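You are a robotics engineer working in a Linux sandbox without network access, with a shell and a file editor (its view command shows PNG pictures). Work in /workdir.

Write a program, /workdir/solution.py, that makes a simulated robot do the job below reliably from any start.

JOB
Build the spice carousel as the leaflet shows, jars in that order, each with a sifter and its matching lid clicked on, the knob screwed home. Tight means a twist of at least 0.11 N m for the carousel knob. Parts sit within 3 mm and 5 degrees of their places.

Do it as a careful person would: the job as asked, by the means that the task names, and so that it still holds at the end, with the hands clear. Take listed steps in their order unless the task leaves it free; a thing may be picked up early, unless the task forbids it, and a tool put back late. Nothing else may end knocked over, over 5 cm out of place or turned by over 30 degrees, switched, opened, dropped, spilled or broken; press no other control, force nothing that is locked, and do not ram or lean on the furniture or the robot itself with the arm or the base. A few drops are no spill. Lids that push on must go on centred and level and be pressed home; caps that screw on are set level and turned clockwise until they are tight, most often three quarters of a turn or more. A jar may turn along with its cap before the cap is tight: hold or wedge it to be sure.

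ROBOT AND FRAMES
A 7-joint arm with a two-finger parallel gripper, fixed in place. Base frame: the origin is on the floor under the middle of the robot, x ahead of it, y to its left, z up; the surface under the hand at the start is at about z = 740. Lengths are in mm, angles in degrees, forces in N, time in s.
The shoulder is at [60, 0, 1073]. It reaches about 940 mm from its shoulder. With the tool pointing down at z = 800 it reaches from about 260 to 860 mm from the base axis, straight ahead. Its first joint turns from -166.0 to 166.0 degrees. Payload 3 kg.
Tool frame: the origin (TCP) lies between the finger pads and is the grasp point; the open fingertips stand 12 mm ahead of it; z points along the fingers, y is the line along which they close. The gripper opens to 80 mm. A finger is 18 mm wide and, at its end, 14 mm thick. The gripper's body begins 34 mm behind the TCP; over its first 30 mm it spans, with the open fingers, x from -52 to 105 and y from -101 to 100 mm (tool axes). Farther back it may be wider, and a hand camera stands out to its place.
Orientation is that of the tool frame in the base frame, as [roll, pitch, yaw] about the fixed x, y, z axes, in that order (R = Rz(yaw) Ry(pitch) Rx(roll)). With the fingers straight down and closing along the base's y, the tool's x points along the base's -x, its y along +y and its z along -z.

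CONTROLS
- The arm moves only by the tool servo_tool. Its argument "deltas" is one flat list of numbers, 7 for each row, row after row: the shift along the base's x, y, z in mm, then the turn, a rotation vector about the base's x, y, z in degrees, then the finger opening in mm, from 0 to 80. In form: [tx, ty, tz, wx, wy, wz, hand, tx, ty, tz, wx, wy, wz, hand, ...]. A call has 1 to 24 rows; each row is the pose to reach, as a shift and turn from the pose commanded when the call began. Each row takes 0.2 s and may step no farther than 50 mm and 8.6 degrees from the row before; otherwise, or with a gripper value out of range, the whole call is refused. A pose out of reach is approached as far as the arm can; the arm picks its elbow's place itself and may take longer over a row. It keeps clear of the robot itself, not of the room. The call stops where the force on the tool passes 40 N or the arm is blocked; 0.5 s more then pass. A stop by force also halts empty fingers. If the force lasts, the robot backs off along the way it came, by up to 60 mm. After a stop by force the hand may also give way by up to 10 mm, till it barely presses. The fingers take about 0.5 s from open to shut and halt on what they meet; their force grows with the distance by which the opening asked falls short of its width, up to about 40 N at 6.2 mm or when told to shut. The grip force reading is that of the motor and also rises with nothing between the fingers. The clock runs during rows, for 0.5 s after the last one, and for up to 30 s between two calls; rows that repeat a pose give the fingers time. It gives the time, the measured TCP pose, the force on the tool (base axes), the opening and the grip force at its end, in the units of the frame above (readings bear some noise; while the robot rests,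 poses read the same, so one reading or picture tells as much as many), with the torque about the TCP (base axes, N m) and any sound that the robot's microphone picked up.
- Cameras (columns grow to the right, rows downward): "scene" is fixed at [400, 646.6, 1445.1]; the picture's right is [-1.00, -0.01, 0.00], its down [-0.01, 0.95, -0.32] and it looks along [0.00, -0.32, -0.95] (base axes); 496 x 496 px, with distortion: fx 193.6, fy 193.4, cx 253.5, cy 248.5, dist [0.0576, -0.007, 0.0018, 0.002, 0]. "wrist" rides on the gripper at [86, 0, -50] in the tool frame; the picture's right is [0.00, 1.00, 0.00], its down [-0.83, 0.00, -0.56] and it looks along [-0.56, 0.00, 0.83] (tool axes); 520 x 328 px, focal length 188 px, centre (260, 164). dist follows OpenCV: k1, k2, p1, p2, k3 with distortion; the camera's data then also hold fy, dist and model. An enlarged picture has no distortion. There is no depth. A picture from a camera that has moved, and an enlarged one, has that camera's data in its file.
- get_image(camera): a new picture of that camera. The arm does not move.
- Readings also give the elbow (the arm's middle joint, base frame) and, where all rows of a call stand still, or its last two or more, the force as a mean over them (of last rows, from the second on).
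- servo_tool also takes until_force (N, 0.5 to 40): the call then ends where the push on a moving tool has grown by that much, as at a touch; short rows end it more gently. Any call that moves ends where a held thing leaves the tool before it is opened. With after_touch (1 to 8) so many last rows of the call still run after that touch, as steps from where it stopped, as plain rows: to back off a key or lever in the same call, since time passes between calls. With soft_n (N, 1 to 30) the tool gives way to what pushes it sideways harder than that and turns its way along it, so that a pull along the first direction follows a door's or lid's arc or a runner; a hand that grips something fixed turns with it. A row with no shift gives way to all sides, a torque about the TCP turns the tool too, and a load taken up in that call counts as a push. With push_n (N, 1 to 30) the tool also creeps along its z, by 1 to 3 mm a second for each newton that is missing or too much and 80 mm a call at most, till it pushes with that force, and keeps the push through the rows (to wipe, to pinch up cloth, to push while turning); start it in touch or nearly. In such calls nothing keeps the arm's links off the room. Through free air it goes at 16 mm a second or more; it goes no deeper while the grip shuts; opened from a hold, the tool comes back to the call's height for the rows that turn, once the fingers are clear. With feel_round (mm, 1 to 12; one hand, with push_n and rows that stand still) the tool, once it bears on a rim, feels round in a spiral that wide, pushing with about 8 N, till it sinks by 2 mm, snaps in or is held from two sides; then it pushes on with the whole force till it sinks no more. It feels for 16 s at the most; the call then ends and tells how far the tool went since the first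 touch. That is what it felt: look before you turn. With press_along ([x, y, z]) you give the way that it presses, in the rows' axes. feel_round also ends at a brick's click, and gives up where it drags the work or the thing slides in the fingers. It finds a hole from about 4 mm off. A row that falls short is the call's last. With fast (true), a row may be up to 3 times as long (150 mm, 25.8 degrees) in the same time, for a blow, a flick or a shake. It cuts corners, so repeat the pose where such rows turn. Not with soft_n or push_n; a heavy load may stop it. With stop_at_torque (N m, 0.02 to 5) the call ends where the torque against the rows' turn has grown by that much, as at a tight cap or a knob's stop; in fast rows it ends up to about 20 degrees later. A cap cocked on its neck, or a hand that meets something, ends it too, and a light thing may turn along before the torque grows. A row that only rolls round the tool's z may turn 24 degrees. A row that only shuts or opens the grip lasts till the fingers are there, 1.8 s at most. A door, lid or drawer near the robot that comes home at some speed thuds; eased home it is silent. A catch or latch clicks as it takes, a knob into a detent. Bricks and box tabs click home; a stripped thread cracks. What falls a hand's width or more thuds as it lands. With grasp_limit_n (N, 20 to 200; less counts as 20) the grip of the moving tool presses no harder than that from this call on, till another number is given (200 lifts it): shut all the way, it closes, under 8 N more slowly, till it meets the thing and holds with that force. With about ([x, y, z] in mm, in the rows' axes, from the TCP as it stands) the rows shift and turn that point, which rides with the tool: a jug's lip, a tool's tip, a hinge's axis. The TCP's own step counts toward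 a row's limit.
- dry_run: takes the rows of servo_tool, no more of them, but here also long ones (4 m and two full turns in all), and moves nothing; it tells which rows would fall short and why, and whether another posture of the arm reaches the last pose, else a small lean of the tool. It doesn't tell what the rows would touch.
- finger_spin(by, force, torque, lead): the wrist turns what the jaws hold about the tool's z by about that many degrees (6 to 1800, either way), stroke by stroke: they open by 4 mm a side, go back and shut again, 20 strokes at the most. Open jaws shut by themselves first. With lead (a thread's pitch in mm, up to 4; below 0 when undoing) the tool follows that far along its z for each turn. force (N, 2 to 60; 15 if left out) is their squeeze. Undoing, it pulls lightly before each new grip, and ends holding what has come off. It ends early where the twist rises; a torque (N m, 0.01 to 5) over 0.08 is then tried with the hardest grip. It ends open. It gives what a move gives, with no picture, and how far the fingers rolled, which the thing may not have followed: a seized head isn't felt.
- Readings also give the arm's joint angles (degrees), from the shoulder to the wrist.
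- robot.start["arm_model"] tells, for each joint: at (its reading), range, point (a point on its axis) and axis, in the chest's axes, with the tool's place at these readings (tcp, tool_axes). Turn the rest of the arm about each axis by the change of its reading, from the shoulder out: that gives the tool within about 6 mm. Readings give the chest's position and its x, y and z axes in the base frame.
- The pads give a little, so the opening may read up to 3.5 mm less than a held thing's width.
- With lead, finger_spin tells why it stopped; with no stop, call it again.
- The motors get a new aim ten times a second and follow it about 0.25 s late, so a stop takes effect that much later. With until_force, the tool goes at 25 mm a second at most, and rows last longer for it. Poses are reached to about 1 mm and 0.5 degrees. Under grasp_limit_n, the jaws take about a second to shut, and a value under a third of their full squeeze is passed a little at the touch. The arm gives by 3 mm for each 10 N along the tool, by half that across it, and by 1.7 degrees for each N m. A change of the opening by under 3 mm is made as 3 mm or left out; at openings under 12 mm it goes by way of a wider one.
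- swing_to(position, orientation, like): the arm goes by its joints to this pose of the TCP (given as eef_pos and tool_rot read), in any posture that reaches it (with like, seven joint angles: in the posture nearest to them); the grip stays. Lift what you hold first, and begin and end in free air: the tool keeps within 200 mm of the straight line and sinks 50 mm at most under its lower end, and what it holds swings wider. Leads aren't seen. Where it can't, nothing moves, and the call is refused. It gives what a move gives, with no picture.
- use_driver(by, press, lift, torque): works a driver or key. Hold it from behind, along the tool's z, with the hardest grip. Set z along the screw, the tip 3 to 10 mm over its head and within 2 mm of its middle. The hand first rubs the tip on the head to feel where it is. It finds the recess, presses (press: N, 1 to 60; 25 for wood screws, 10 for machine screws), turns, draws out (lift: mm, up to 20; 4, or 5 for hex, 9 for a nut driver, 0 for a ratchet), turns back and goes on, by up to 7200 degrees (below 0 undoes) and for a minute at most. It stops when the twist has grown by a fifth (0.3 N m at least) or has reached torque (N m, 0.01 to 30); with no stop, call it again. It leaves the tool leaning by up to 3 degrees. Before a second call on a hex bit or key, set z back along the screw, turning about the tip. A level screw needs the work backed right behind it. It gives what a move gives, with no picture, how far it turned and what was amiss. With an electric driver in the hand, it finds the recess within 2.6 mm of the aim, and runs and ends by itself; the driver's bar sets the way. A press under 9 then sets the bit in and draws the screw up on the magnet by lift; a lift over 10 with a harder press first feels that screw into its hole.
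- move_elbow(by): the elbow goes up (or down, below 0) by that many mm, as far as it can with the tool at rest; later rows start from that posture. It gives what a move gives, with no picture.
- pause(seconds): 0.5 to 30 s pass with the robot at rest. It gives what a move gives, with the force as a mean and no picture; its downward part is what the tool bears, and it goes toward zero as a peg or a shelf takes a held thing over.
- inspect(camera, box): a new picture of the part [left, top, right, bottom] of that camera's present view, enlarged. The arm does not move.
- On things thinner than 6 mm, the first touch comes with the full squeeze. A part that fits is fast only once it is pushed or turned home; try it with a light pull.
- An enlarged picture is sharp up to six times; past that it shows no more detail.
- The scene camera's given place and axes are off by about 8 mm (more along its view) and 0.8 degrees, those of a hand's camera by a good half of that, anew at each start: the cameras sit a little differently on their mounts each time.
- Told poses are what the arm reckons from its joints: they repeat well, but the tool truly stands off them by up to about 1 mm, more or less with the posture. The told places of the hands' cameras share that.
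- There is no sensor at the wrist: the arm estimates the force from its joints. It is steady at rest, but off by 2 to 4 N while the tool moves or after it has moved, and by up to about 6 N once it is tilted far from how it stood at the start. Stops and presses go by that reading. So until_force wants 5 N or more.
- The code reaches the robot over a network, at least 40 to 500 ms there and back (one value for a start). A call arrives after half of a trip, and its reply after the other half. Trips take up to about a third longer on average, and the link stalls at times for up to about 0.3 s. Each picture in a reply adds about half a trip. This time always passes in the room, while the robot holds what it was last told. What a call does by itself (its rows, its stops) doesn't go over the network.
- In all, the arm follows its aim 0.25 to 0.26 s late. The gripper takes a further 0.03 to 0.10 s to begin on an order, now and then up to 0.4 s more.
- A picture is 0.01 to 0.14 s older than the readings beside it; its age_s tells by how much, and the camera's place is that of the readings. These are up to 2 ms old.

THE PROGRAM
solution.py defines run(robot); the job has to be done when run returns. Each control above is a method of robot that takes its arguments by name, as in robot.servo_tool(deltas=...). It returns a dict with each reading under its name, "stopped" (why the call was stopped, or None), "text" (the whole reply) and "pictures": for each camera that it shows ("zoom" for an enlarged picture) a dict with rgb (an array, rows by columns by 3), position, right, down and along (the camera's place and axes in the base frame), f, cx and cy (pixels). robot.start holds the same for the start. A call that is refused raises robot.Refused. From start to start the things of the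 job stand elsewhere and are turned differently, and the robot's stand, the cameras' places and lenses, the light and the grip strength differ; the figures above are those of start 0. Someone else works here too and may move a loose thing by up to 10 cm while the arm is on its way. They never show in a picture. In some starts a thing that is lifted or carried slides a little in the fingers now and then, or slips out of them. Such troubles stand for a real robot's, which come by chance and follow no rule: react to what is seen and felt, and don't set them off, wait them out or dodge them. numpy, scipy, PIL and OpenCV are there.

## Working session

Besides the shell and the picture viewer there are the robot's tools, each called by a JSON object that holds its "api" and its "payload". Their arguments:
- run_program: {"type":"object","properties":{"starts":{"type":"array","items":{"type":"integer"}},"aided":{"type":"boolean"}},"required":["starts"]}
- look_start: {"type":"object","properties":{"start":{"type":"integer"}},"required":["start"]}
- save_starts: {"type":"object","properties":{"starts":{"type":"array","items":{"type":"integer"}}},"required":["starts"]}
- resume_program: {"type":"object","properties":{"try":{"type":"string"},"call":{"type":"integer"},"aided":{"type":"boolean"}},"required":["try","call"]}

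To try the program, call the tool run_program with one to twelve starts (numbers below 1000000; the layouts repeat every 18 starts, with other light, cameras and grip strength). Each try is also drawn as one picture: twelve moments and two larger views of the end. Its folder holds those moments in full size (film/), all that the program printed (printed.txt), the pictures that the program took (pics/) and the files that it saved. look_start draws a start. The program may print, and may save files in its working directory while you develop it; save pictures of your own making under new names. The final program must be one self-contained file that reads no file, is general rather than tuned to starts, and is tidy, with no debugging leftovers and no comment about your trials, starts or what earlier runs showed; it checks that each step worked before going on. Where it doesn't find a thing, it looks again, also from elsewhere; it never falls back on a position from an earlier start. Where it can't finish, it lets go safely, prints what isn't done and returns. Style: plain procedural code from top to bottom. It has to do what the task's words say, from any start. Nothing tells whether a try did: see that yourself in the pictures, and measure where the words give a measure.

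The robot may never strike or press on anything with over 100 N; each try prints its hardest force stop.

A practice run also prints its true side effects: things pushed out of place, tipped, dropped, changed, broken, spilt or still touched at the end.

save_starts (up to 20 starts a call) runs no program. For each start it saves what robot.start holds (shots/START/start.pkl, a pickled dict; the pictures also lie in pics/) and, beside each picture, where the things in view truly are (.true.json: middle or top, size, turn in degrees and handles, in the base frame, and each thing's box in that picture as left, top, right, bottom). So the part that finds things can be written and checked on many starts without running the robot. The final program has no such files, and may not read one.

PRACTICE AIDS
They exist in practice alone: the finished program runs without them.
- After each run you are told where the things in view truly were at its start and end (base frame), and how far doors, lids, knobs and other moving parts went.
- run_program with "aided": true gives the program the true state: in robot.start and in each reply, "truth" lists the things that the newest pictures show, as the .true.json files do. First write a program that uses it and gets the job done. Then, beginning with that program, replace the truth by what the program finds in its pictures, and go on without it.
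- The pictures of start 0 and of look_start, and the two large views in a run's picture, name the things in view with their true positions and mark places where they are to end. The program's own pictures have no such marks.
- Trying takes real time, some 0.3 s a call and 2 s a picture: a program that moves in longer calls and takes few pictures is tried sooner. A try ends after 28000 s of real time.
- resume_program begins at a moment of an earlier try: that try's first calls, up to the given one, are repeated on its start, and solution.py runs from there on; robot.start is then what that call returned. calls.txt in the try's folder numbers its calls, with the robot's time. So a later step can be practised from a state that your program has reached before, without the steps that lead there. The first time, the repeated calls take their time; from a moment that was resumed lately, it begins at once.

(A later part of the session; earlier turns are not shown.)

{"api": "run_program", "payload": {"starts": [118,119,120,121,122,123,124,125,126,127,128,129]}}

```text
start 118: the program ran to its end; ended at 921 s after 468 calls; force stops 0; side effects: none; picture: runs/059_start118/film.png
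truly, at the start (base frame, mm): carousel base middle [608.0, 73.0, 831.0], turned -97.0 degrees; glide ring middle [421.0, 520.0, 745.0], turned -70.0 degrees; carousel deck middle [586.0, 315.0, 761.0], turned 132.0 degrees; carousel column middle [824.0, 356.0, 784.0], turned 11.0 degrees; brass carousel collar middle [694.0, 539.0, 744.0], turned -19.0 degrees; sage spice jar middle [754.0, 67.0, 779.0], turned 67.0 degrees; spice sifter middle [799.0, 138.0, 747.0], turned 1.0 degrees; paprika spice jar middle [742.0, -327.0, 779.0], turned -180.0 degrees; spice sifter middle [855.0, -382.0, 747.0], turned -13.0 degrees; turmeric spice jar middle [443.0, 105.0, 779.0], turned 148.0 degrees; spice sifter middle [471.0, -10.0, 747.0], turned -11.0 degrees; garlic spice jar middle [677.0, -248.0, 779.0], turned -26.0 degrees; spice sifter middle [602.0, -69.0, 747.0], turned -49.0 degrees; pepper spice jar middle [787.0, 243.0, 779.0], turned 68.0 degrees; spice sifter middle [779.0, -240.0, 747.0], turned 173.0 degrees; carousel knob middle [753.0, 347.0, 757.0], turned -143.0 degrees
truly, at the end (base frame, mm): carousel base middle [608.0, 73.0, 831.0], turned -97.0 degrees; carousel deck middle [607.0, 74.0, 789.0], turned 162.0 degrees; carousel column middle [608.0, 73.0, 854.0], turned -1.0 degrees; brass carousel collar middle [608.0, 73.0, 902.0], turned -22.0 degrees; sage spice jar middle [667.0, 74.0, 815.0], turned 69.0 degrees; paprika spice jar middle [626.0, 129.0, 815.0], turned -163.0 degrees; turmeric spice jar middle [561.0, 107.0, 815.0], turned -138.0 degrees; garlic spice jar middle [560.0, 39.0, 815.0], turned 86.0 degrees; pepper spice jar middle [626.0, 18.0, 815.0], turned -73.0 degrees; carousel knob middle [608.0, 73.0, 925.0],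 turned -138.0 degrees; green spice lid middle [667.0, 74.0, 855.0], turned -51.0 degrees; red spice lid middle [626.0, 129.0, 855.0], turned -54.0 degrees; yellow spice lid middle [561.0, 107.0, 855.0], turned 106.0 degrees; white spice lid middle [560.0, 39.0, 855.0], turned 142.0 degrees; black spice lid middle [626.0, 18.0, 855.0], turned 54.0 degrees; spice carousel leaflet middle [964.0, 75.0, 873.0], turned -90.0 degrees
The carousel is built.

start 119: the program ran to its end; ended at 881 s after 468 calls; force stops 0; side effects: none; picture: runs/059_start119/film.png
truly, at the start (base frame, mm): carousel base middle [569.0, 449.0, 831.0], turned 43.0 degrees; glide ring middle [287.0, 807.0, 745.0], turned -20.0 degrees; carousel deck middle [329.0, 602.0, 761.0], turned 146.0 degrees; carousel column middle [157.0, 527.0, 784.0], turned -37.0 degrees; brass carousel collar middle [395.0, 467.0, 744.0], turned -145.0 degrees; sage spice jar middle [463.0, 171.0, 779.0], turned -59.0 degrees; spice sifter middle [542.0, 629.0, 747.0], turned 78.0 degrees; paprika spice jar middle [580.0, 26.0, 779.0], turned -140.0 degrees; spice sifter middle [908.0, 122.0, 747.0], turned -101.0 degrees; turmeric spice jar middle [715.0, 409.0, 779.0], turned 47.0 degrees; spice sifter middle [450.0, 365.0, 747.0], turned 12.0 degrees; garlic spice jar middle [675.0, 225.0, 779.0], turned 58.0 degrees; spice sifter middle [701.0, 332.0, 747.0], turned 137.0 degrees; pepper spice jar middle [885.0, 240.0, 779.0], turned -179.0 degrees; spice sifter middle [511.0, 231.0, 747.0], turned 21.0 degrees; carousel knob middle [480.0, 659.0, 757.0], turned -142.0 degrees
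truly, at the end (base frame, mm): carousel deck middle [568.0, 450.0, 789.0], turned 147.0 degrees; carousel column middle [569.0, 449.0, 854.0], turned -39.0 degrees; brass carousel collar middle [569.0, 449.0, 902.0], turned -144.0 degrees; sage spice jar middle [626.0, 435.0, 815.0], turned 107.0 degrees; paprika spice jar middle [602.0, 499.0, 815.0], turned 21.0 degrees; turmeric spice jar middle [534.0, 495.0, 815.0], turned -102.0 degrees; garlic spice jar middle [515.0, 430.0, 815.0], turned 135.0 degrees; pepper spice jar middle [573.0, 392.0, 815.0], turned -37.0 degrees; carousel knob middle [569.0, 449.0, 925.0], turned -142.0 degrees; green spice lid middle [626.0, 435.0, 855.0], turned -104.0 degrees; red spice lid middle [602.0, 499.0, 855.0], turned 77.0 degrees; yellow spice lid middle [534.0, 495.0, 855.0], turned -159.0 degrees; white spice lid middle [515.0, 430.0, 855.0], turned -54.0 degrees; black spice lid middle [573.0, 392.0, 855.0], turned -51.0 degrees; spice carousel leaflet middle [715.0, 689.0, 873.0], turned -45.0 degrees
The carousel is built.

start 120: the program ran to its end; ended at 965 s after 494 calls; force stops 0; side effects: none; picture: runs/059_start120/film.png
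truly, at the start (base frame, mm): carousel base middle [715.0, 30.0, 831.0], turned -164.0 degrees; glide ring middle [565.0, 467.0, 745.0], turned 166.0 degrees; carousel deck middle [565.0, 259.0, 761.0], turned -79.0 degrees; carousel column middle [830.0, 228.0, 784.0], turned -7.0 degrees; brass carousel collar middle [470.0, 521.0, 744.0], turned -127.0 degrees; sage spice jar middle [555.0, -236.0, 779.0], turned -125.0 degrees; spice sifter middle [634.0, -292.0, 747.0], turned 82.0 degrees; paprika spice jar middle [428.0, -472.0, 779.0], turned 14.0 degrees; spice sifter middle [722.0, -141.0, 747.0], turned -167.0 degrees; turmeric spice jar middle [714.0, -215.0, 779.0], turned 59.0 degrees; spice sifter middle [860.0, -353.0, 747.0], turned 25.0 degrees; garlic spice jar middle [519.0, -58.0, 779.0], turned -130.0 degrees; spice sifter middle [638.0, -386.0, 747.0], turned -80.0 degrees; pepper spice jar middle [536.0, -449.0, 779.0], turned -102.0 degrees; spice sifter middle [857.0, -292.0, 747.0], turned -172.0 degrees; carousel knob middle [713.0, 455.0, 757.0], turned -129.0 degrees
truly, at the end (base frame, mm): carousel base middle [715.0, 30.0, 831.0], turned -164.0 degrees; carousel deck middle [715.0, 30.0, 789.0], turned -97.0 degrees; carousel column middle [715.0, 30.0, 854.0], turned -5.0 degrees; brass carousel collar middle [715.0, 30.0, 902.0], turned -124.0 degrees; sage spice jar middle [758.0, -9.0, 815.0], turned -138.0 degrees; paprika spice jar middle [767.0, 60.0, 815.0], turned 175.0 degrees; turmeric spice jar middle [703.0, 88.0, 815.0], turned 130.0 degrees; garlic spice jar middle [658.0, 38.0, 815.0], turned -124.0 degrees; pepper spice jar middle [691.0, -22.0, 815.0], turned 89.0 degrees; carousel knob middle [715.0,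 30.0, 925.0], turned -130.0 degrees; green spice lid middle [758.0, -9.0, 855.0], turned -98.0 degrees; red spice lid middle [767.0, 60.0, 855.0], turned 175.0 degrees; yellow spice lid middle [703.0, 88.0, 855.0], turned 165.0 degrees; white spice lid middle [658.0, 38.0, 855.0], turned -144.0 degrees; black spice lid middle [691.0, -22.0, 855.0], turned 54.0 degrees; spice carousel leaflet middle [964.0, 36.0, 873.0], turned -89.0 degrees
The carousel is built.

start 121: the program ran to its end; ended at 811 s after 321 calls; force stops 0; side effects: none; picture: runs/059_start121/film.png
truly, at the start (base frame, mm): carousel base middle [594.0, 81.0, 831.0], turned -89.0 degrees; glide ring middle [571.0, 454.0, 745.0], turned 81.0 degrees; carousel deck middle [569.0, 290.0, 761.0], turned 3.0 degrees; carousel column middle [823.0, 116.0, 784.0], turned 104.0 degrees; brass carousel collar middle [690.0, 490.0, 744.0], turned 128.0 degrees; sage spice jar middle [808.0, -393.0, 779.0], turned -94.0 degrees; spice sifter middle [614.0, -252.0, 747.0], turned 35.0 degrees; paprika spice jar middle [695.0, -427.0, 779.0], turned -11.0 degrees; spice sifter middle [904.0, -214.0, 747.0], turned -8.0 degrees; turmeric spice jar middle [840.0, -220.0, 779.0], turned -19.0 degrees; spice sifter middle [674.0, -47.0, 747.0], turned 53.0 degrees; garlic spice jar middle [770.0, -39.0, 779.0], turned -23.0 degrees; spice sifter middle [794.0, -139.0, 747.0], turned -75.0 degrees; pepper spice jar middle [596.0, -160.0, 779.0], turned -114.0 degrees; spice sifter middle [483.0, -230.0, 747.0], turned -178.0 degrees; carousel knob middle [750.0, 268.0, 757.0], turned 155.0 degrees
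truly, at the end (base frame, mm): carousel base middle [594.0, 81.0, 831.0], turned -89.0 degrees; carousel deck middle [595.0, 81.0, 789.0], turned 1.0 degrees; carousel column middle [823.0, 116.0, 784.0], turned 104.0 degrees; brass carousel collar middle [690.0, 490.0, 744.0], turned 128.0 degrees; sage spice jar middle [650.0, 64.0, 815.0], turned -144.0 degrees; spice sifter middle [650.0, 64.0, 855.0], turned 14.0 degrees; paprika spice jar middle [627.0, 128.0, 815.0], turned 30.0 degrees; spice sifter middle [904.0, -214.0, 747.0], turned -8.0 degrees; turmeric spice jar middle [559.0, 128.0, 815.0], turned -5.0 degrees; spice sifter middle [628.0, 128.0, 855.0], turned 115.0 degrees; garlic spice jar middle [539.0, 62.0, 815.0], turned -170.0 degrees; spice sifter middle [538.0, 62.0, 855.0], turned -71.0 degrees; pepper spice jar middle [595.0, 23.0, 815.0], turned -73.0 degrees; spice sifter middle [560.0, 127.0, 855.0], turned -105.0 degrees; carousel knob middle [750.0, 268.0, 757.0], turned 155.0 degrees; green spice lid middle [710.0, -186.0, 751.0], turned -42.0 degrees
pepper sifter: the hand can't get at the pepper sifter
pepper sifter: the hand can't get at the pepper sifter
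pepper sifter: the hand can't get at the pepper sifter
pepper sifter: the hand can't get at the pepper sifter
pepper sifter: the hand can't get at the pepper sifter
Stopped: the pepper sifter can't be mounted. Not done: pepper sifter, sage lid, paprika lid, turmeric lid, garlic lid, pepper lid, column, collar, knob.

start 122: the program ran to its end; ended at 1030 s after 503 calls; force stops 0; side effects: none; picture: runs/059_start122/film.png
truly, at the start (base frame, mm): carousel base middle [661.0, -22.0, 831.0], turned 3.0 degrees; glide ring middle [760.0, 241.0, 745.0], turned 88.0 degrees; carousel deck middle [502.0, 245.0, 761.0], turned -25.0 degrees; carousel column middle [801.0, -197.0, 784.0], turned 152.0 degrees; brass carousel collar middle [668.0, 478.0, 744.0], turned -24.0 degrees; sage spice jar middle [530.0, -235.0, 779.0], turned 168.0 degrees; spice sifter middle [505.0, -60.0, 747.0], turned 93.0 degrees; paprika spice jar middle [586.0, -497.0, 779.0], turned -124.0 degrees; spice sifter middle [616.0, -248.0, 747.0], turned 102.0 degrees; turmeric spice jar middle [643.0, -174.0, 779.0], turned -171.0 degrees; spice sifter middle [503.0, -153.0, 747.0], turned 163.0 degrees; garlic spice jar middle [642.0, -394.0, 779.0], turned -170.0 degrees; spice sifter middle [471.0, -363.0, 747.0], turned 170.0 degrees; pepper spice jar middle [689.0, -559.0, 779.0], turned 82.0 degrees; spice sifter middle [732.0, -215.0, 747.0], turned 56.0 degrees; carousel knob middle [856.0, 385.0, 757.0], turned 60.0 degrees
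truly, at the end (base frame, mm): carousel base middle [661.0, -22.0, 831.0], turned 3.0 degrees; carousel deck middle [662.0, -22.0, 789.0], turned -22.0 degrees; carousel column middle [661.0, -23.0, 854.0], turned 168.0 degrees; brass carousel collar middle [661.0, -22.0, 902.0], turned -27.0 degrees; sage spice jar middle [710.0, 9.0, 815.0], turned 140.0 degrees; paprika spice jar middle [647.0, 34.0, 815.0], turned -80.0 degrees; turmeric spice jar middle [604.0, -18.0, 815.0], turned -161.0 degrees; garlic spice jar middle [639.0, -75.0, 815.0], turned 3.0 degrees; pepper spice jar middle [705.0, -58.0, 815.0], turned -73.0 degrees; carousel knob middle [661.0, -22.0, 925.0], turned 63.0 degrees; green spice lid middle [710.0, 9.0, 855.0], turned 63.0 degrees; red spice lid middle [647.0, 34.0, 855.0], turned -1.0 degrees; yellow spice lid middle [604.0, -18.0, 855.0], turned -68.0 degrees; white spice lid middle [639.0, -75.0, 855.0], turned -25.0 degrees; black spice lid middle [705.0, -58.0, 855.0], turned -83.0 degrees; spice carousel leaflet middle [955.0, -20.0, 873.0], turned -90.0 degrees
deck: the move ended early (stopped in row 5: the held thing left the tool; the commanded pose is now the measured one)
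The carousel is built.

start 123: the program ran to its end; ended at 990 s after 479 calls; force stops 0; side effects: none; picture: runs/059_start123/film.png
truly, at the start (base frame, mm): carousel base middle [641.0, -55.0, 831.0], turned 81.0 degrees; glide ring middle [511.0, 108.0, 745.0], turned 66.0 degrees; carousel deck middle [475.0, 333.0, 761.0], turned 107.0 degrees; carousel column middle [637.0, 294.0, 784.0], turned 52.0 degrees; brass carousel collar middle [389.0, -73.0, 744.0], turned 23.0 degrees; sage spice jar middle [707.0, -493.0, 779.0], turned 64.0 degrees; spice sifter middle [514.0, -343.0, 747.0], turned -130.0 degrees; paprika spice jar middle [740.0, -281.0, 779.0], turned 158.0 degrees; spice sifter middle [817.0, -67.0, 747.0], turned 5.0 degrees; turmeric spice jar middle [801.0, -359.0, 779.0], turned 8.0 degrees; spice sifter middle [684.0, -192.0, 747.0], turned -161.0 degrees; garlic spice jar middle [662.0, -598.0, 779.0], turned 129.0 degrees; spice sifter middle [709.0, -417.0, 747.0], turned -147.0 degrees; pepper spice jar middle [790.0, -149.0, 779.0], turned -154.0 degrees; spice sifter middle [599.0, -306.0, 747.0], turned 106.0 degrees; carousel knob middle [867.0, 195.0, 757.0], turned -27.0 degrees
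truly, at the end (base frame, mm): carousel base middle [641.0, -55.0, 831.0], turned 81.0 degrees; carousel deck middle [640.0, -55.0, 789.0], turned 149.0 degrees; carousel column middle [641.0, -55.0, 854.0], turned 50.0 degrees; brass carousel collar middle [641.0, -55.0, 902.0], turned 23.0 degrees; sage spice jar middle [671.0, -6.0, 815.0], turned 88.0 degrees; paprika spice jar middle [603.0, -11.0, 815.0], turned 47.0 degrees; turmeric spice jar middle [588.0, -78.0, 815.0], turned 111.0 degrees; garlic spice jar middle [646.0, -113.0, 815.0], turned 15.0 degrees; pepper spice jar middle [698.0, -70.0, 815.0], turned -116.0 degrees; carousel knob middle [641.0, -55.0, 925.0], turned -22.0 degrees; green spice lid middle [671.0, -6.0, 855.0], turned -91.0 degrees; red spice lid middle [603.0, -11.0, 855.0], turned -2.0 degrees; yellow spice lid middle [588.0, -78.0, 855.0], turned -7.0 degrees; white spice lid middle [646.0, -113.0, 855.0], turned -141.0 degrees; black spice lid middle [698.0, -70.0, 855.0], turned -39.0 degrees; spice carousel leaflet middle [964.0, -75.0, 873.0], turned -90.0 degrees
The carousel is built.

start 124: the program ran to its end; ended at 1353 s after 541 calls; force stops 0; side effects: none; picture: runs/059_start124/film.png
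truly, at the start (base frame, mm): carousel base middle [530.0, 68.0, 831.0], turned 177.0 degrees; glide ring middle [627.0, 522.0, 745.0], turned 107.0 degrees; carousel deck middle [500.0, 311.0, 761.0], turned 29.0 degrees; carousel column middle [699.0, 288.0, 784.0], turned 11.0 degrees; brass carousel collar middle [817.0, 384.0, 744.0], turned -146.0 degrees; sage spice jar middle [682.0, 3.0, 779.0], turned 146.0 degrees; spice sifter middle [789.0, 72.0, 747.0], turned 99.0 degrees; paprika spice jar middle [672.0, -166.0, 779.0], turned 123.0 degrees; spice sifter middle [710.0, -418.0, 747.0], turned 19.0 degrees; turmeric spice jar middle [777.0, -152.0, 779.0], turned 57.0 degrees; spice sifter middle [357.0, -361.0, 747.0], turned -140.0 degrees; garlic spice jar middle [805.0, -265.0, 779.0], turned -175.0 degrees; spice sifter middle [836.0, -410.0, 747.0], turned 110.0 degrees; pepper spice jar middle [560.0, -296.0, 779.0], turned 52.0 degrees; spice sifter middle [640.0, -369.0, 747.0], turned 72.0 degrees; carousel knob middle [755.0, 251.0, 757.0], turned -79.0 degrees
truly, at the end (base frame, mm): carousel base middle [530.0, 68.0, 831.0], turned 177.0 degrees; carousel deck middle [530.0, 69.0, 789.0], turned 29.0 degrees; carousel column middle [530.0, 69.0, 854.0], turned 5.0 degrees; brass carousel collar middle [530.0, 69.0, 902.0], turned -151.0 degrees; sage spice jar middle [587.0, 81.0, 815.0], turned 148.0 degrees; paprika spice jar middle [536.0, 127.0, 815.0], turned -173.0 degrees; turmeric spice jar middle [477.0, 93.0, 815.0], turned -133.0 degrees; garlic spice jar middle [491.0, 26.0, 815.0], turned -61.0 degrees; pepper spice jar middle [559.0, 18.0, 815.0], turned 32.0 degrees; carousel knob middle [530.0, 68.0, 925.0],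 turned -73.0 degrees; green spice lid middle [587.0, 81.0, 855.0], turned 76.0 degrees; red spice lid middle [536.0, 127.0, 855.0], turned 45.0 degrees; yellow spice lid middle [477.0, 93.0, 855.0], turned -77.0 degrees; white spice lid middle [491.0, 26.0, 855.0], turned 12.0 degrees; black spice lid middle [559.0, 18.0, 855.0], turned 21.0 degrees
turmeric jar: the move ended early (stopped in row 4: the held thing left the tool; the commanded pose is now the measured one)
The carousel is built.

start 125: the program ran to its end; ended at 1065 s after 525 calls; force stops 0; side effects: none; picture: runs/059_start125/film.png
truly, at the start (base frame, mm): carousel base middle [656.0, -40.0, 831.0], turned -93.0 degrees; glide ring middle [400.0, 457.0, 745.0], turned -93.0 degrees; carousel deck middle [621.0, 170.0, 761.0], turned 12.0 degrees; carousel column middle [724.0, -220.0, 784.0], turned 115.0 degrees; brass carousel collar middle [479.0, 236.0, 744.0], turned 163.0 degrees; sage spice jar middle [663.0, -573.0, 779.0], turned 118.0 degrees; spice sifter middle [512.0, -10.0, 747.0], turned 84.0 degrees; paprika spice jar middle [651.0, -232.0, 779.0], turned 102.0 degrees; spice sifter middle [755.0, -453.0, 747.0], turned 122.0 degrees; turmeric spice jar middle [819.0, 112.0, 779.0], turned -5.0 degrees; spice sifter middle [524.0, -392.0, 747.0], turned -70.0 degrees; garlic spice jar middle [815.0, -310.0, 779.0], turned -3.0 degrees; spice sifter middle [568.0, -223.0, 747.0], turned 160.0 degrees; pepper spice jar middle [790.0, -124.0, 779.0], turned 60.0 degrees; spice sifter middle [500.0, -490.0, 747.0], turned -157.0 degrees; carousel knob middle [808.0, 311.0, 757.0], turned 74.0 degrees
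truly, at the end (base frame, mm): carousel base middle [656.0, -40.0, 831.0], turned -93.0 degrees; carousel deck middle [657.0, -40.0, 789.0], turned -37.0 degrees; carousel column middle [656.0, -39.0, 854.0], turned 114.0 degrees; brass carousel collar middle [656.0, -40.0, 902.0], turned 160.0 degrees; sage spice jar middle [690.0, -86.0, 815.0], turned 51.0 degrees; paprika spice jar middle [712.0, -21.0, 815.0], turned -93.0 degrees; turmeric spice jar middle [657.0, 19.0, 815.0], turned 6.0 degrees; garlic spice jar middle [601.0, -21.0, 815.0], turned 29.0 degrees; pepper spice jar middle [622.0, -85.0, 815.0], turned 58.0 degrees; carousel knob middle [656.0, -40.0, 925.0], turned 72.0 degrees; green spice lid middle [690.0, -86.0, 855.0], turned 24.0 degrees; red spice lid middle [712.0, -21.0, 855.0], turned 38.0 degrees; yellow spice lid middle [657.0, 19.0, 855.0], turned 51.0 degrees; white spice lid middle [601.0, -21.0, 855.0], turned -150.0 degrees; black spice lid middle [622.0, -85.0, 855.0], turned 40.0 degrees; spice carousel leaflet middle [961.0, -2.0, 873.0], turned -92.0 degrees
garlic jar: no grip on the garlic jar
The carousel is built.

start 126: the program ran to its end; ended at 1018 s after 486 calls; force stops 0; side effects: none; picture: runs/059_start126/film.png
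truly, at the start (base frame, mm): carousel base middle [500.0, 355.0, 831.0], turned 36.0 degrees; glide ring middle [307.0, 391.0, 745.0], turned -50.0 degrees; carousel deck middle [391.0, 589.0, 761.0], turned -43.0 degrees; carousel column middle [297.0, 768.0, 784.0], turned -13.0 degrees; brass carousel collar middle [562.0, 535.0, 744.0], turned -89.0 degrees; sage spice jar middle [844.0, 376.0, 779.0], turned -81.0 degrees; spice sifter middle [525.0, 162.0, 747.0], turned -35.0 degrees; paprika spice jar middle [595.0, 107.0, 779.0], turned 67.0 degrees; spice sifter middle [686.0, 184.0, 747.0], turned -45.0 degrees; turmeric spice jar middle [896.0, 270.0, 779.0], turned -179.0 degrees; spice sifter middle [685.0, 57.0, 747.0], turned 150.0 degrees; garlic spice jar middle [804.0, 217.0, 779.0], turned 73.0 degrees; spice sifter middle [757.0, -142.0, 747.0], turned -86.0 degrees; pepper spice jar middle [717.0, 356.0, 779.0], turned 141.0 degrees; spice sifter middle [915.0, 70.0, 747.0], turned -150.0 degrees; carousel knob middle [198.0, 757.0, 757.0], turned 74.0 degrees
truly, at the end (base frame, mm): carousel deck middle [501.0, 355.0, 789.0], turned -33.0 degrees; carousel column middle [501.0, 356.0, 854.0], turned -9.0 degrees; brass carousel collar middle [500.0, 355.0, 902.0], turned -89.0 degrees; sage spice jar middle [554.0, 377.0, 815.0], turned 161.0 degrees; paprika spice jar middle [497.0, 413.0, 815.0], turned 111.0 degrees; turmeric spice jar middle [444.0, 370.0, 815.0], turned -163.0 degrees; garlic spice jar middle [469.0, 306.0, 815.0], turned 174.0 degrees; pepper spice jar middle [536.0, 311.0, 815.0], turned 158.0 degrees; carousel knob middle [500.0, 355.0, 925.0], turned 73.0 degrees; green spice lid middle [554.0, 377.0,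 855.0], turned 136.0 degrees; red spice lid middle [497.0, 413.0, 855.0], turned 40.0 degrees; yellow spice lid middle [444.0, 370.0, 855.0], turned -172.0 degrees; white spice lid middle [469.0, 306.0, 855.0], turned -89.0 degrees; black spice lid middle [536.0, 311.0, 855.0], turned -22.0 degrees
The carousel is built.

start 127: the program ran to its end; ended at 903 s after 470 calls; force stops 0; side effects: none; picture: runs/059_start127/film.png
truly, at the start (base frame, mm): carousel base middle [641.0, -21.0, 831.0], turned -87.0 degrees; glide ring middle [697.0, 147.0, 745.0], turned 165.0 degrees; carousel deck middle [530.0, 218.0, 761.0], turned -18.0 degrees; carousel column middle [796.0, 85.0, 784.0], turned 112.0 degrees; brass carousel collar middle [550.0, 453.0, 744.0], turned -1.0 degrees; sage spice jar middle [630.0, -309.0, 779.0], turned 13.0 degrees; spice sifter middle [709.0, -310.0, 747.0], turned -7.0 degrees; paprika spice jar middle [739.0, -582.0, 779.0], turned 133.0 degrees; spice sifter middle [785.0, -58.0, 747.0], turned 18.0 degrees; turmeric spice jar middle [764.0, -233.0, 779.0], turned 7.0 degrees; spice sifter middle [575.0, -396.0, 747.0], turned 51.0 degrees; garlic spice jar middle [681.0, -235.0, 779.0], turned 121.0 degrees; spice sifter middle [393.0, -56.0, 747.0], turned -99.0 degrees; pepper spice jar middle [787.0, -152.0, 779.0], turned -134.0 degrees; spice sifter middle [467.0, -422.0, 747.0], turned -107.0 degrees; carousel knob middle [791.0, 248.0, 757.0], turned 156.0 degrees
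truly, at the end (base frame, mm): carousel base middle [641.0, -21.0, 831.0], turned -87.0 degrees; carousel deck middle [642.0, -21.0, 789.0], turned -15.0 degrees; carousel column middle [640.0, -22.0, 854.0], turned 110.0 degrees; brass carousel collar middle [641.0, -21.0, 902.0], turned -2.0 degrees; sage spice jar middle [690.0, -52.0, 815.0], turned -1.0 degrees; paprika spice jar middle [687.0, 16.0, 815.0], turned 100.0 degrees; turmeric spice jar middle [621.0, 33.0, 815.0], turned -122.0 degrees; garlic spice jar middle [584.0, -23.0, 815.0], turned -130.0 degrees; pepper spice jar middle [625.0, -77.0, 815.0], turned -99.0 degrees; carousel knob middle [641.0, -21.0, 925.0], turned 158.0 degrees; green spice lid middle [690.0, -52.0, 855.0], turned 110.0 degrees; red spice lid middle [687.0, 16.0, 855.0], turned 95.0 degrees; yellow spice lid middle [621.0, 33.0, 855.0], turned 156.0 degrees; white spice lid middle [584.0, -23.0, 855.0], turned 164.0 degrees; black spice lid middle [625.0, -77.0, 855.0], turned -42.0 degrees; spice carousel leaflet middle [964.0, -25.0, 873.0], turned -90.0 degrees
The carousel is built.

start 128: the program ran to its end; ended at 960 s after 491 calls; force stops 0; side effects: none; picture: runs/059_start128/film.png
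truly, at the start (base frame, mm): carousel base middle [624.0, -23.0, 831.0], turned -90.0 degrees; glide ring middle [805.0, 244.0, 745.0], turned 92.0 degrees; carousel deck middle [529.0, 186.0, 761.0], turned -89.0 degrees; carousel column middle [700.0, 123.0, 784.0], turned 79.0 degrees; brass carousel collar middle [688.0, 437.0, 744.0], turned -137.0 degrees; sage spice jar middle [527.0, -511.0, 779.0], turned 166.0 degrees; spice sifter middle [452.0, -374.0, 747.0], turned 80.0 degrees; paprika spice jar middle [687.0, -420.0, 779.0], turned -118.0 degrees; spice sifter middle [763.0, -63.0, 747.0], turned 130.0 degrees; turmeric spice jar middle [728.0, -270.0, 779.0], turned 102.0 degrees; spice sifter middle [783.0, -172.0, 747.0], turned 29.0 degrees; garlic spice jar middle [402.0, -122.0, 779.0], turned 69.0 degrees; spice sifter middle [716.0, -579.0, 747.0], turned 16.0 degrees; pepper spice jar middle [705.0, -183.0, 779.0], turned -168.0 degrees; spice sifter middle [761.0, -403.0, 747.0], turned 11.0 degrees; carousel knob middle [451.0, 366.0, 757.0], turned -172.0 degrees
truly, at the end (base frame, mm): carousel base middle [624.0, -23.0, 831.0], turned -90.0 degrees; carousel deck middle [625.0, -23.0, 789.0], turned -87.0 degrees; carousel column middle [624.0, -23.0, 854.0], turned 104.0 degrees; brass carousel collar middle [624.0, -23.0, 902.0], turned -137.0 degrees; sage spice jar middle [674.0, -54.0, 815.0], turned 77.0 degrees; paprika spice jar middle [669.0, 14.0, 815.0], turned -86.0 degrees; turmeric spice jar middle [603.0, 32.0, 815.0], turned -172.0 degrees; garlic spice jar middle [566.0, -25.0, 815.0], turned -151.0 degrees; pepper spice jar middle [609.0, -78.0, 815.0], turned -134.0 degrees; carousel knob middle [624.0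, -23.0, 925.0], turned -171.0 degrees; green spice lid middle [674.0, -54.0, 855.0], turned -59.0 degrees; red spice lid middle [669.0, 14.0, 855.0], turned -175.0 degrees; yellow spice lid middle [603.0, 32.0, 855.0], turned 4.0 degrees; white spice lid middle [566.0, -25.0, 855.0], turned -1.0 degrees; black spice lid middle [609.0, -78.0, 855.0], turned 2.0 degrees; spice carousel leaflet middle [964.0, -25.0, 873.0], turned -90.0 degrees
The carousel is built.

start 129: the program ran to its end; ended at 1066 s after 499 calls; force stops 0; side effects: none; picture: runs/059_start129/film.png
truly, at the start (base frame, mm): carousel base middle [569.0, 139.0, 831.0], turned -135.0 degrees; glide ring middle [789.0, 451.0, 745.0], turned 93.0 degrees; carousel deck middle [549.0, 419.0, 761.0], turned -80.0 degrees; carousel column middle [725.0, 354.0, 784.0], turned 17.0 degrees; brass carousel collar middle [516.0, 651.0, 744.0], turned 126.0 degrees; sage spice jar middle [551.0, -289.0, 779.0], turned -82.0 degrees; spice sifter middle [912.0, -133.0, 747.0], turned -136.0 degrees; paprika spice jar middle [707.0, -113.0, 779.0], turned 82.0 degrees; spice sifter middle [773.0, -31.0, 747.0], turned 96.0 degrees; turmeric spice jar middle [756.0, -297.0, 779.0], turned 121.0 degrees; spice sifter middle [743.0, 154.0, 747.0], turned 140.0 degrees; garlic spice jar middle [658.0, -303.0, 779.0], turned -23.0 degrees; spice sifter middle [864.0, -226.0, 747.0], turned 111.0 degrees; pepper spice jar middle [742.0, 244.0, 779.0], turned -129.0 degrees; spice sifter middle [387.0, -326.0, 747.0], turned 75.0 degrees; carousel knob middle [441.0, 572.0, 757.0], turned 35.0 degrees
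truly, at the end (base frame, mm): carousel base middle [569.0, 139.0, 831.0], turned -135.0 degrees; carousel deck middle [570.0, 139.0, 789.0], turned -78.0 degrees; carousel column middle [570.0, 139.0, 854.0], turned -14.0 degrees; brass carousel collar middle [570.0, 139.0, 902.0], turned 121.0 degrees; sage spice jar middle [622.0, 116.0, 815.0], turned 159.0 degrees; paprika spice jar middle [608.0, 183.0, 815.0], turned 132.0 degrees; turmeric spice jar middle [541.0, 189.0, 815.0], turned -161.0 degrees; garlic spice jar middle [513.0, 128.0, 815.0], turned -5.0 degrees; pepper spice jar middle [563.0, 82.0, 815.0], turned 40.0 degrees; carousel knob middle [569.0, 139.0, 925.0], turned 35.0 degrees; green spice lid middle [622.0, 116.0, 855.0], turned -92.0 degrees; red spice lid middle [608.0, 183.0, 855.0], turned 20.0 degrees; yellow spice lid middle [541.0, 189.0, 855.0], turned -101.0 degrees; white spice lid middle [513.0, 128.0, 855.0], turned 75.0 degrees; black spice lid middle [563.0, 82.0, 855.0], turned -117.0 degrees
column: it sits badly in the fingers
The carousel is built.
```

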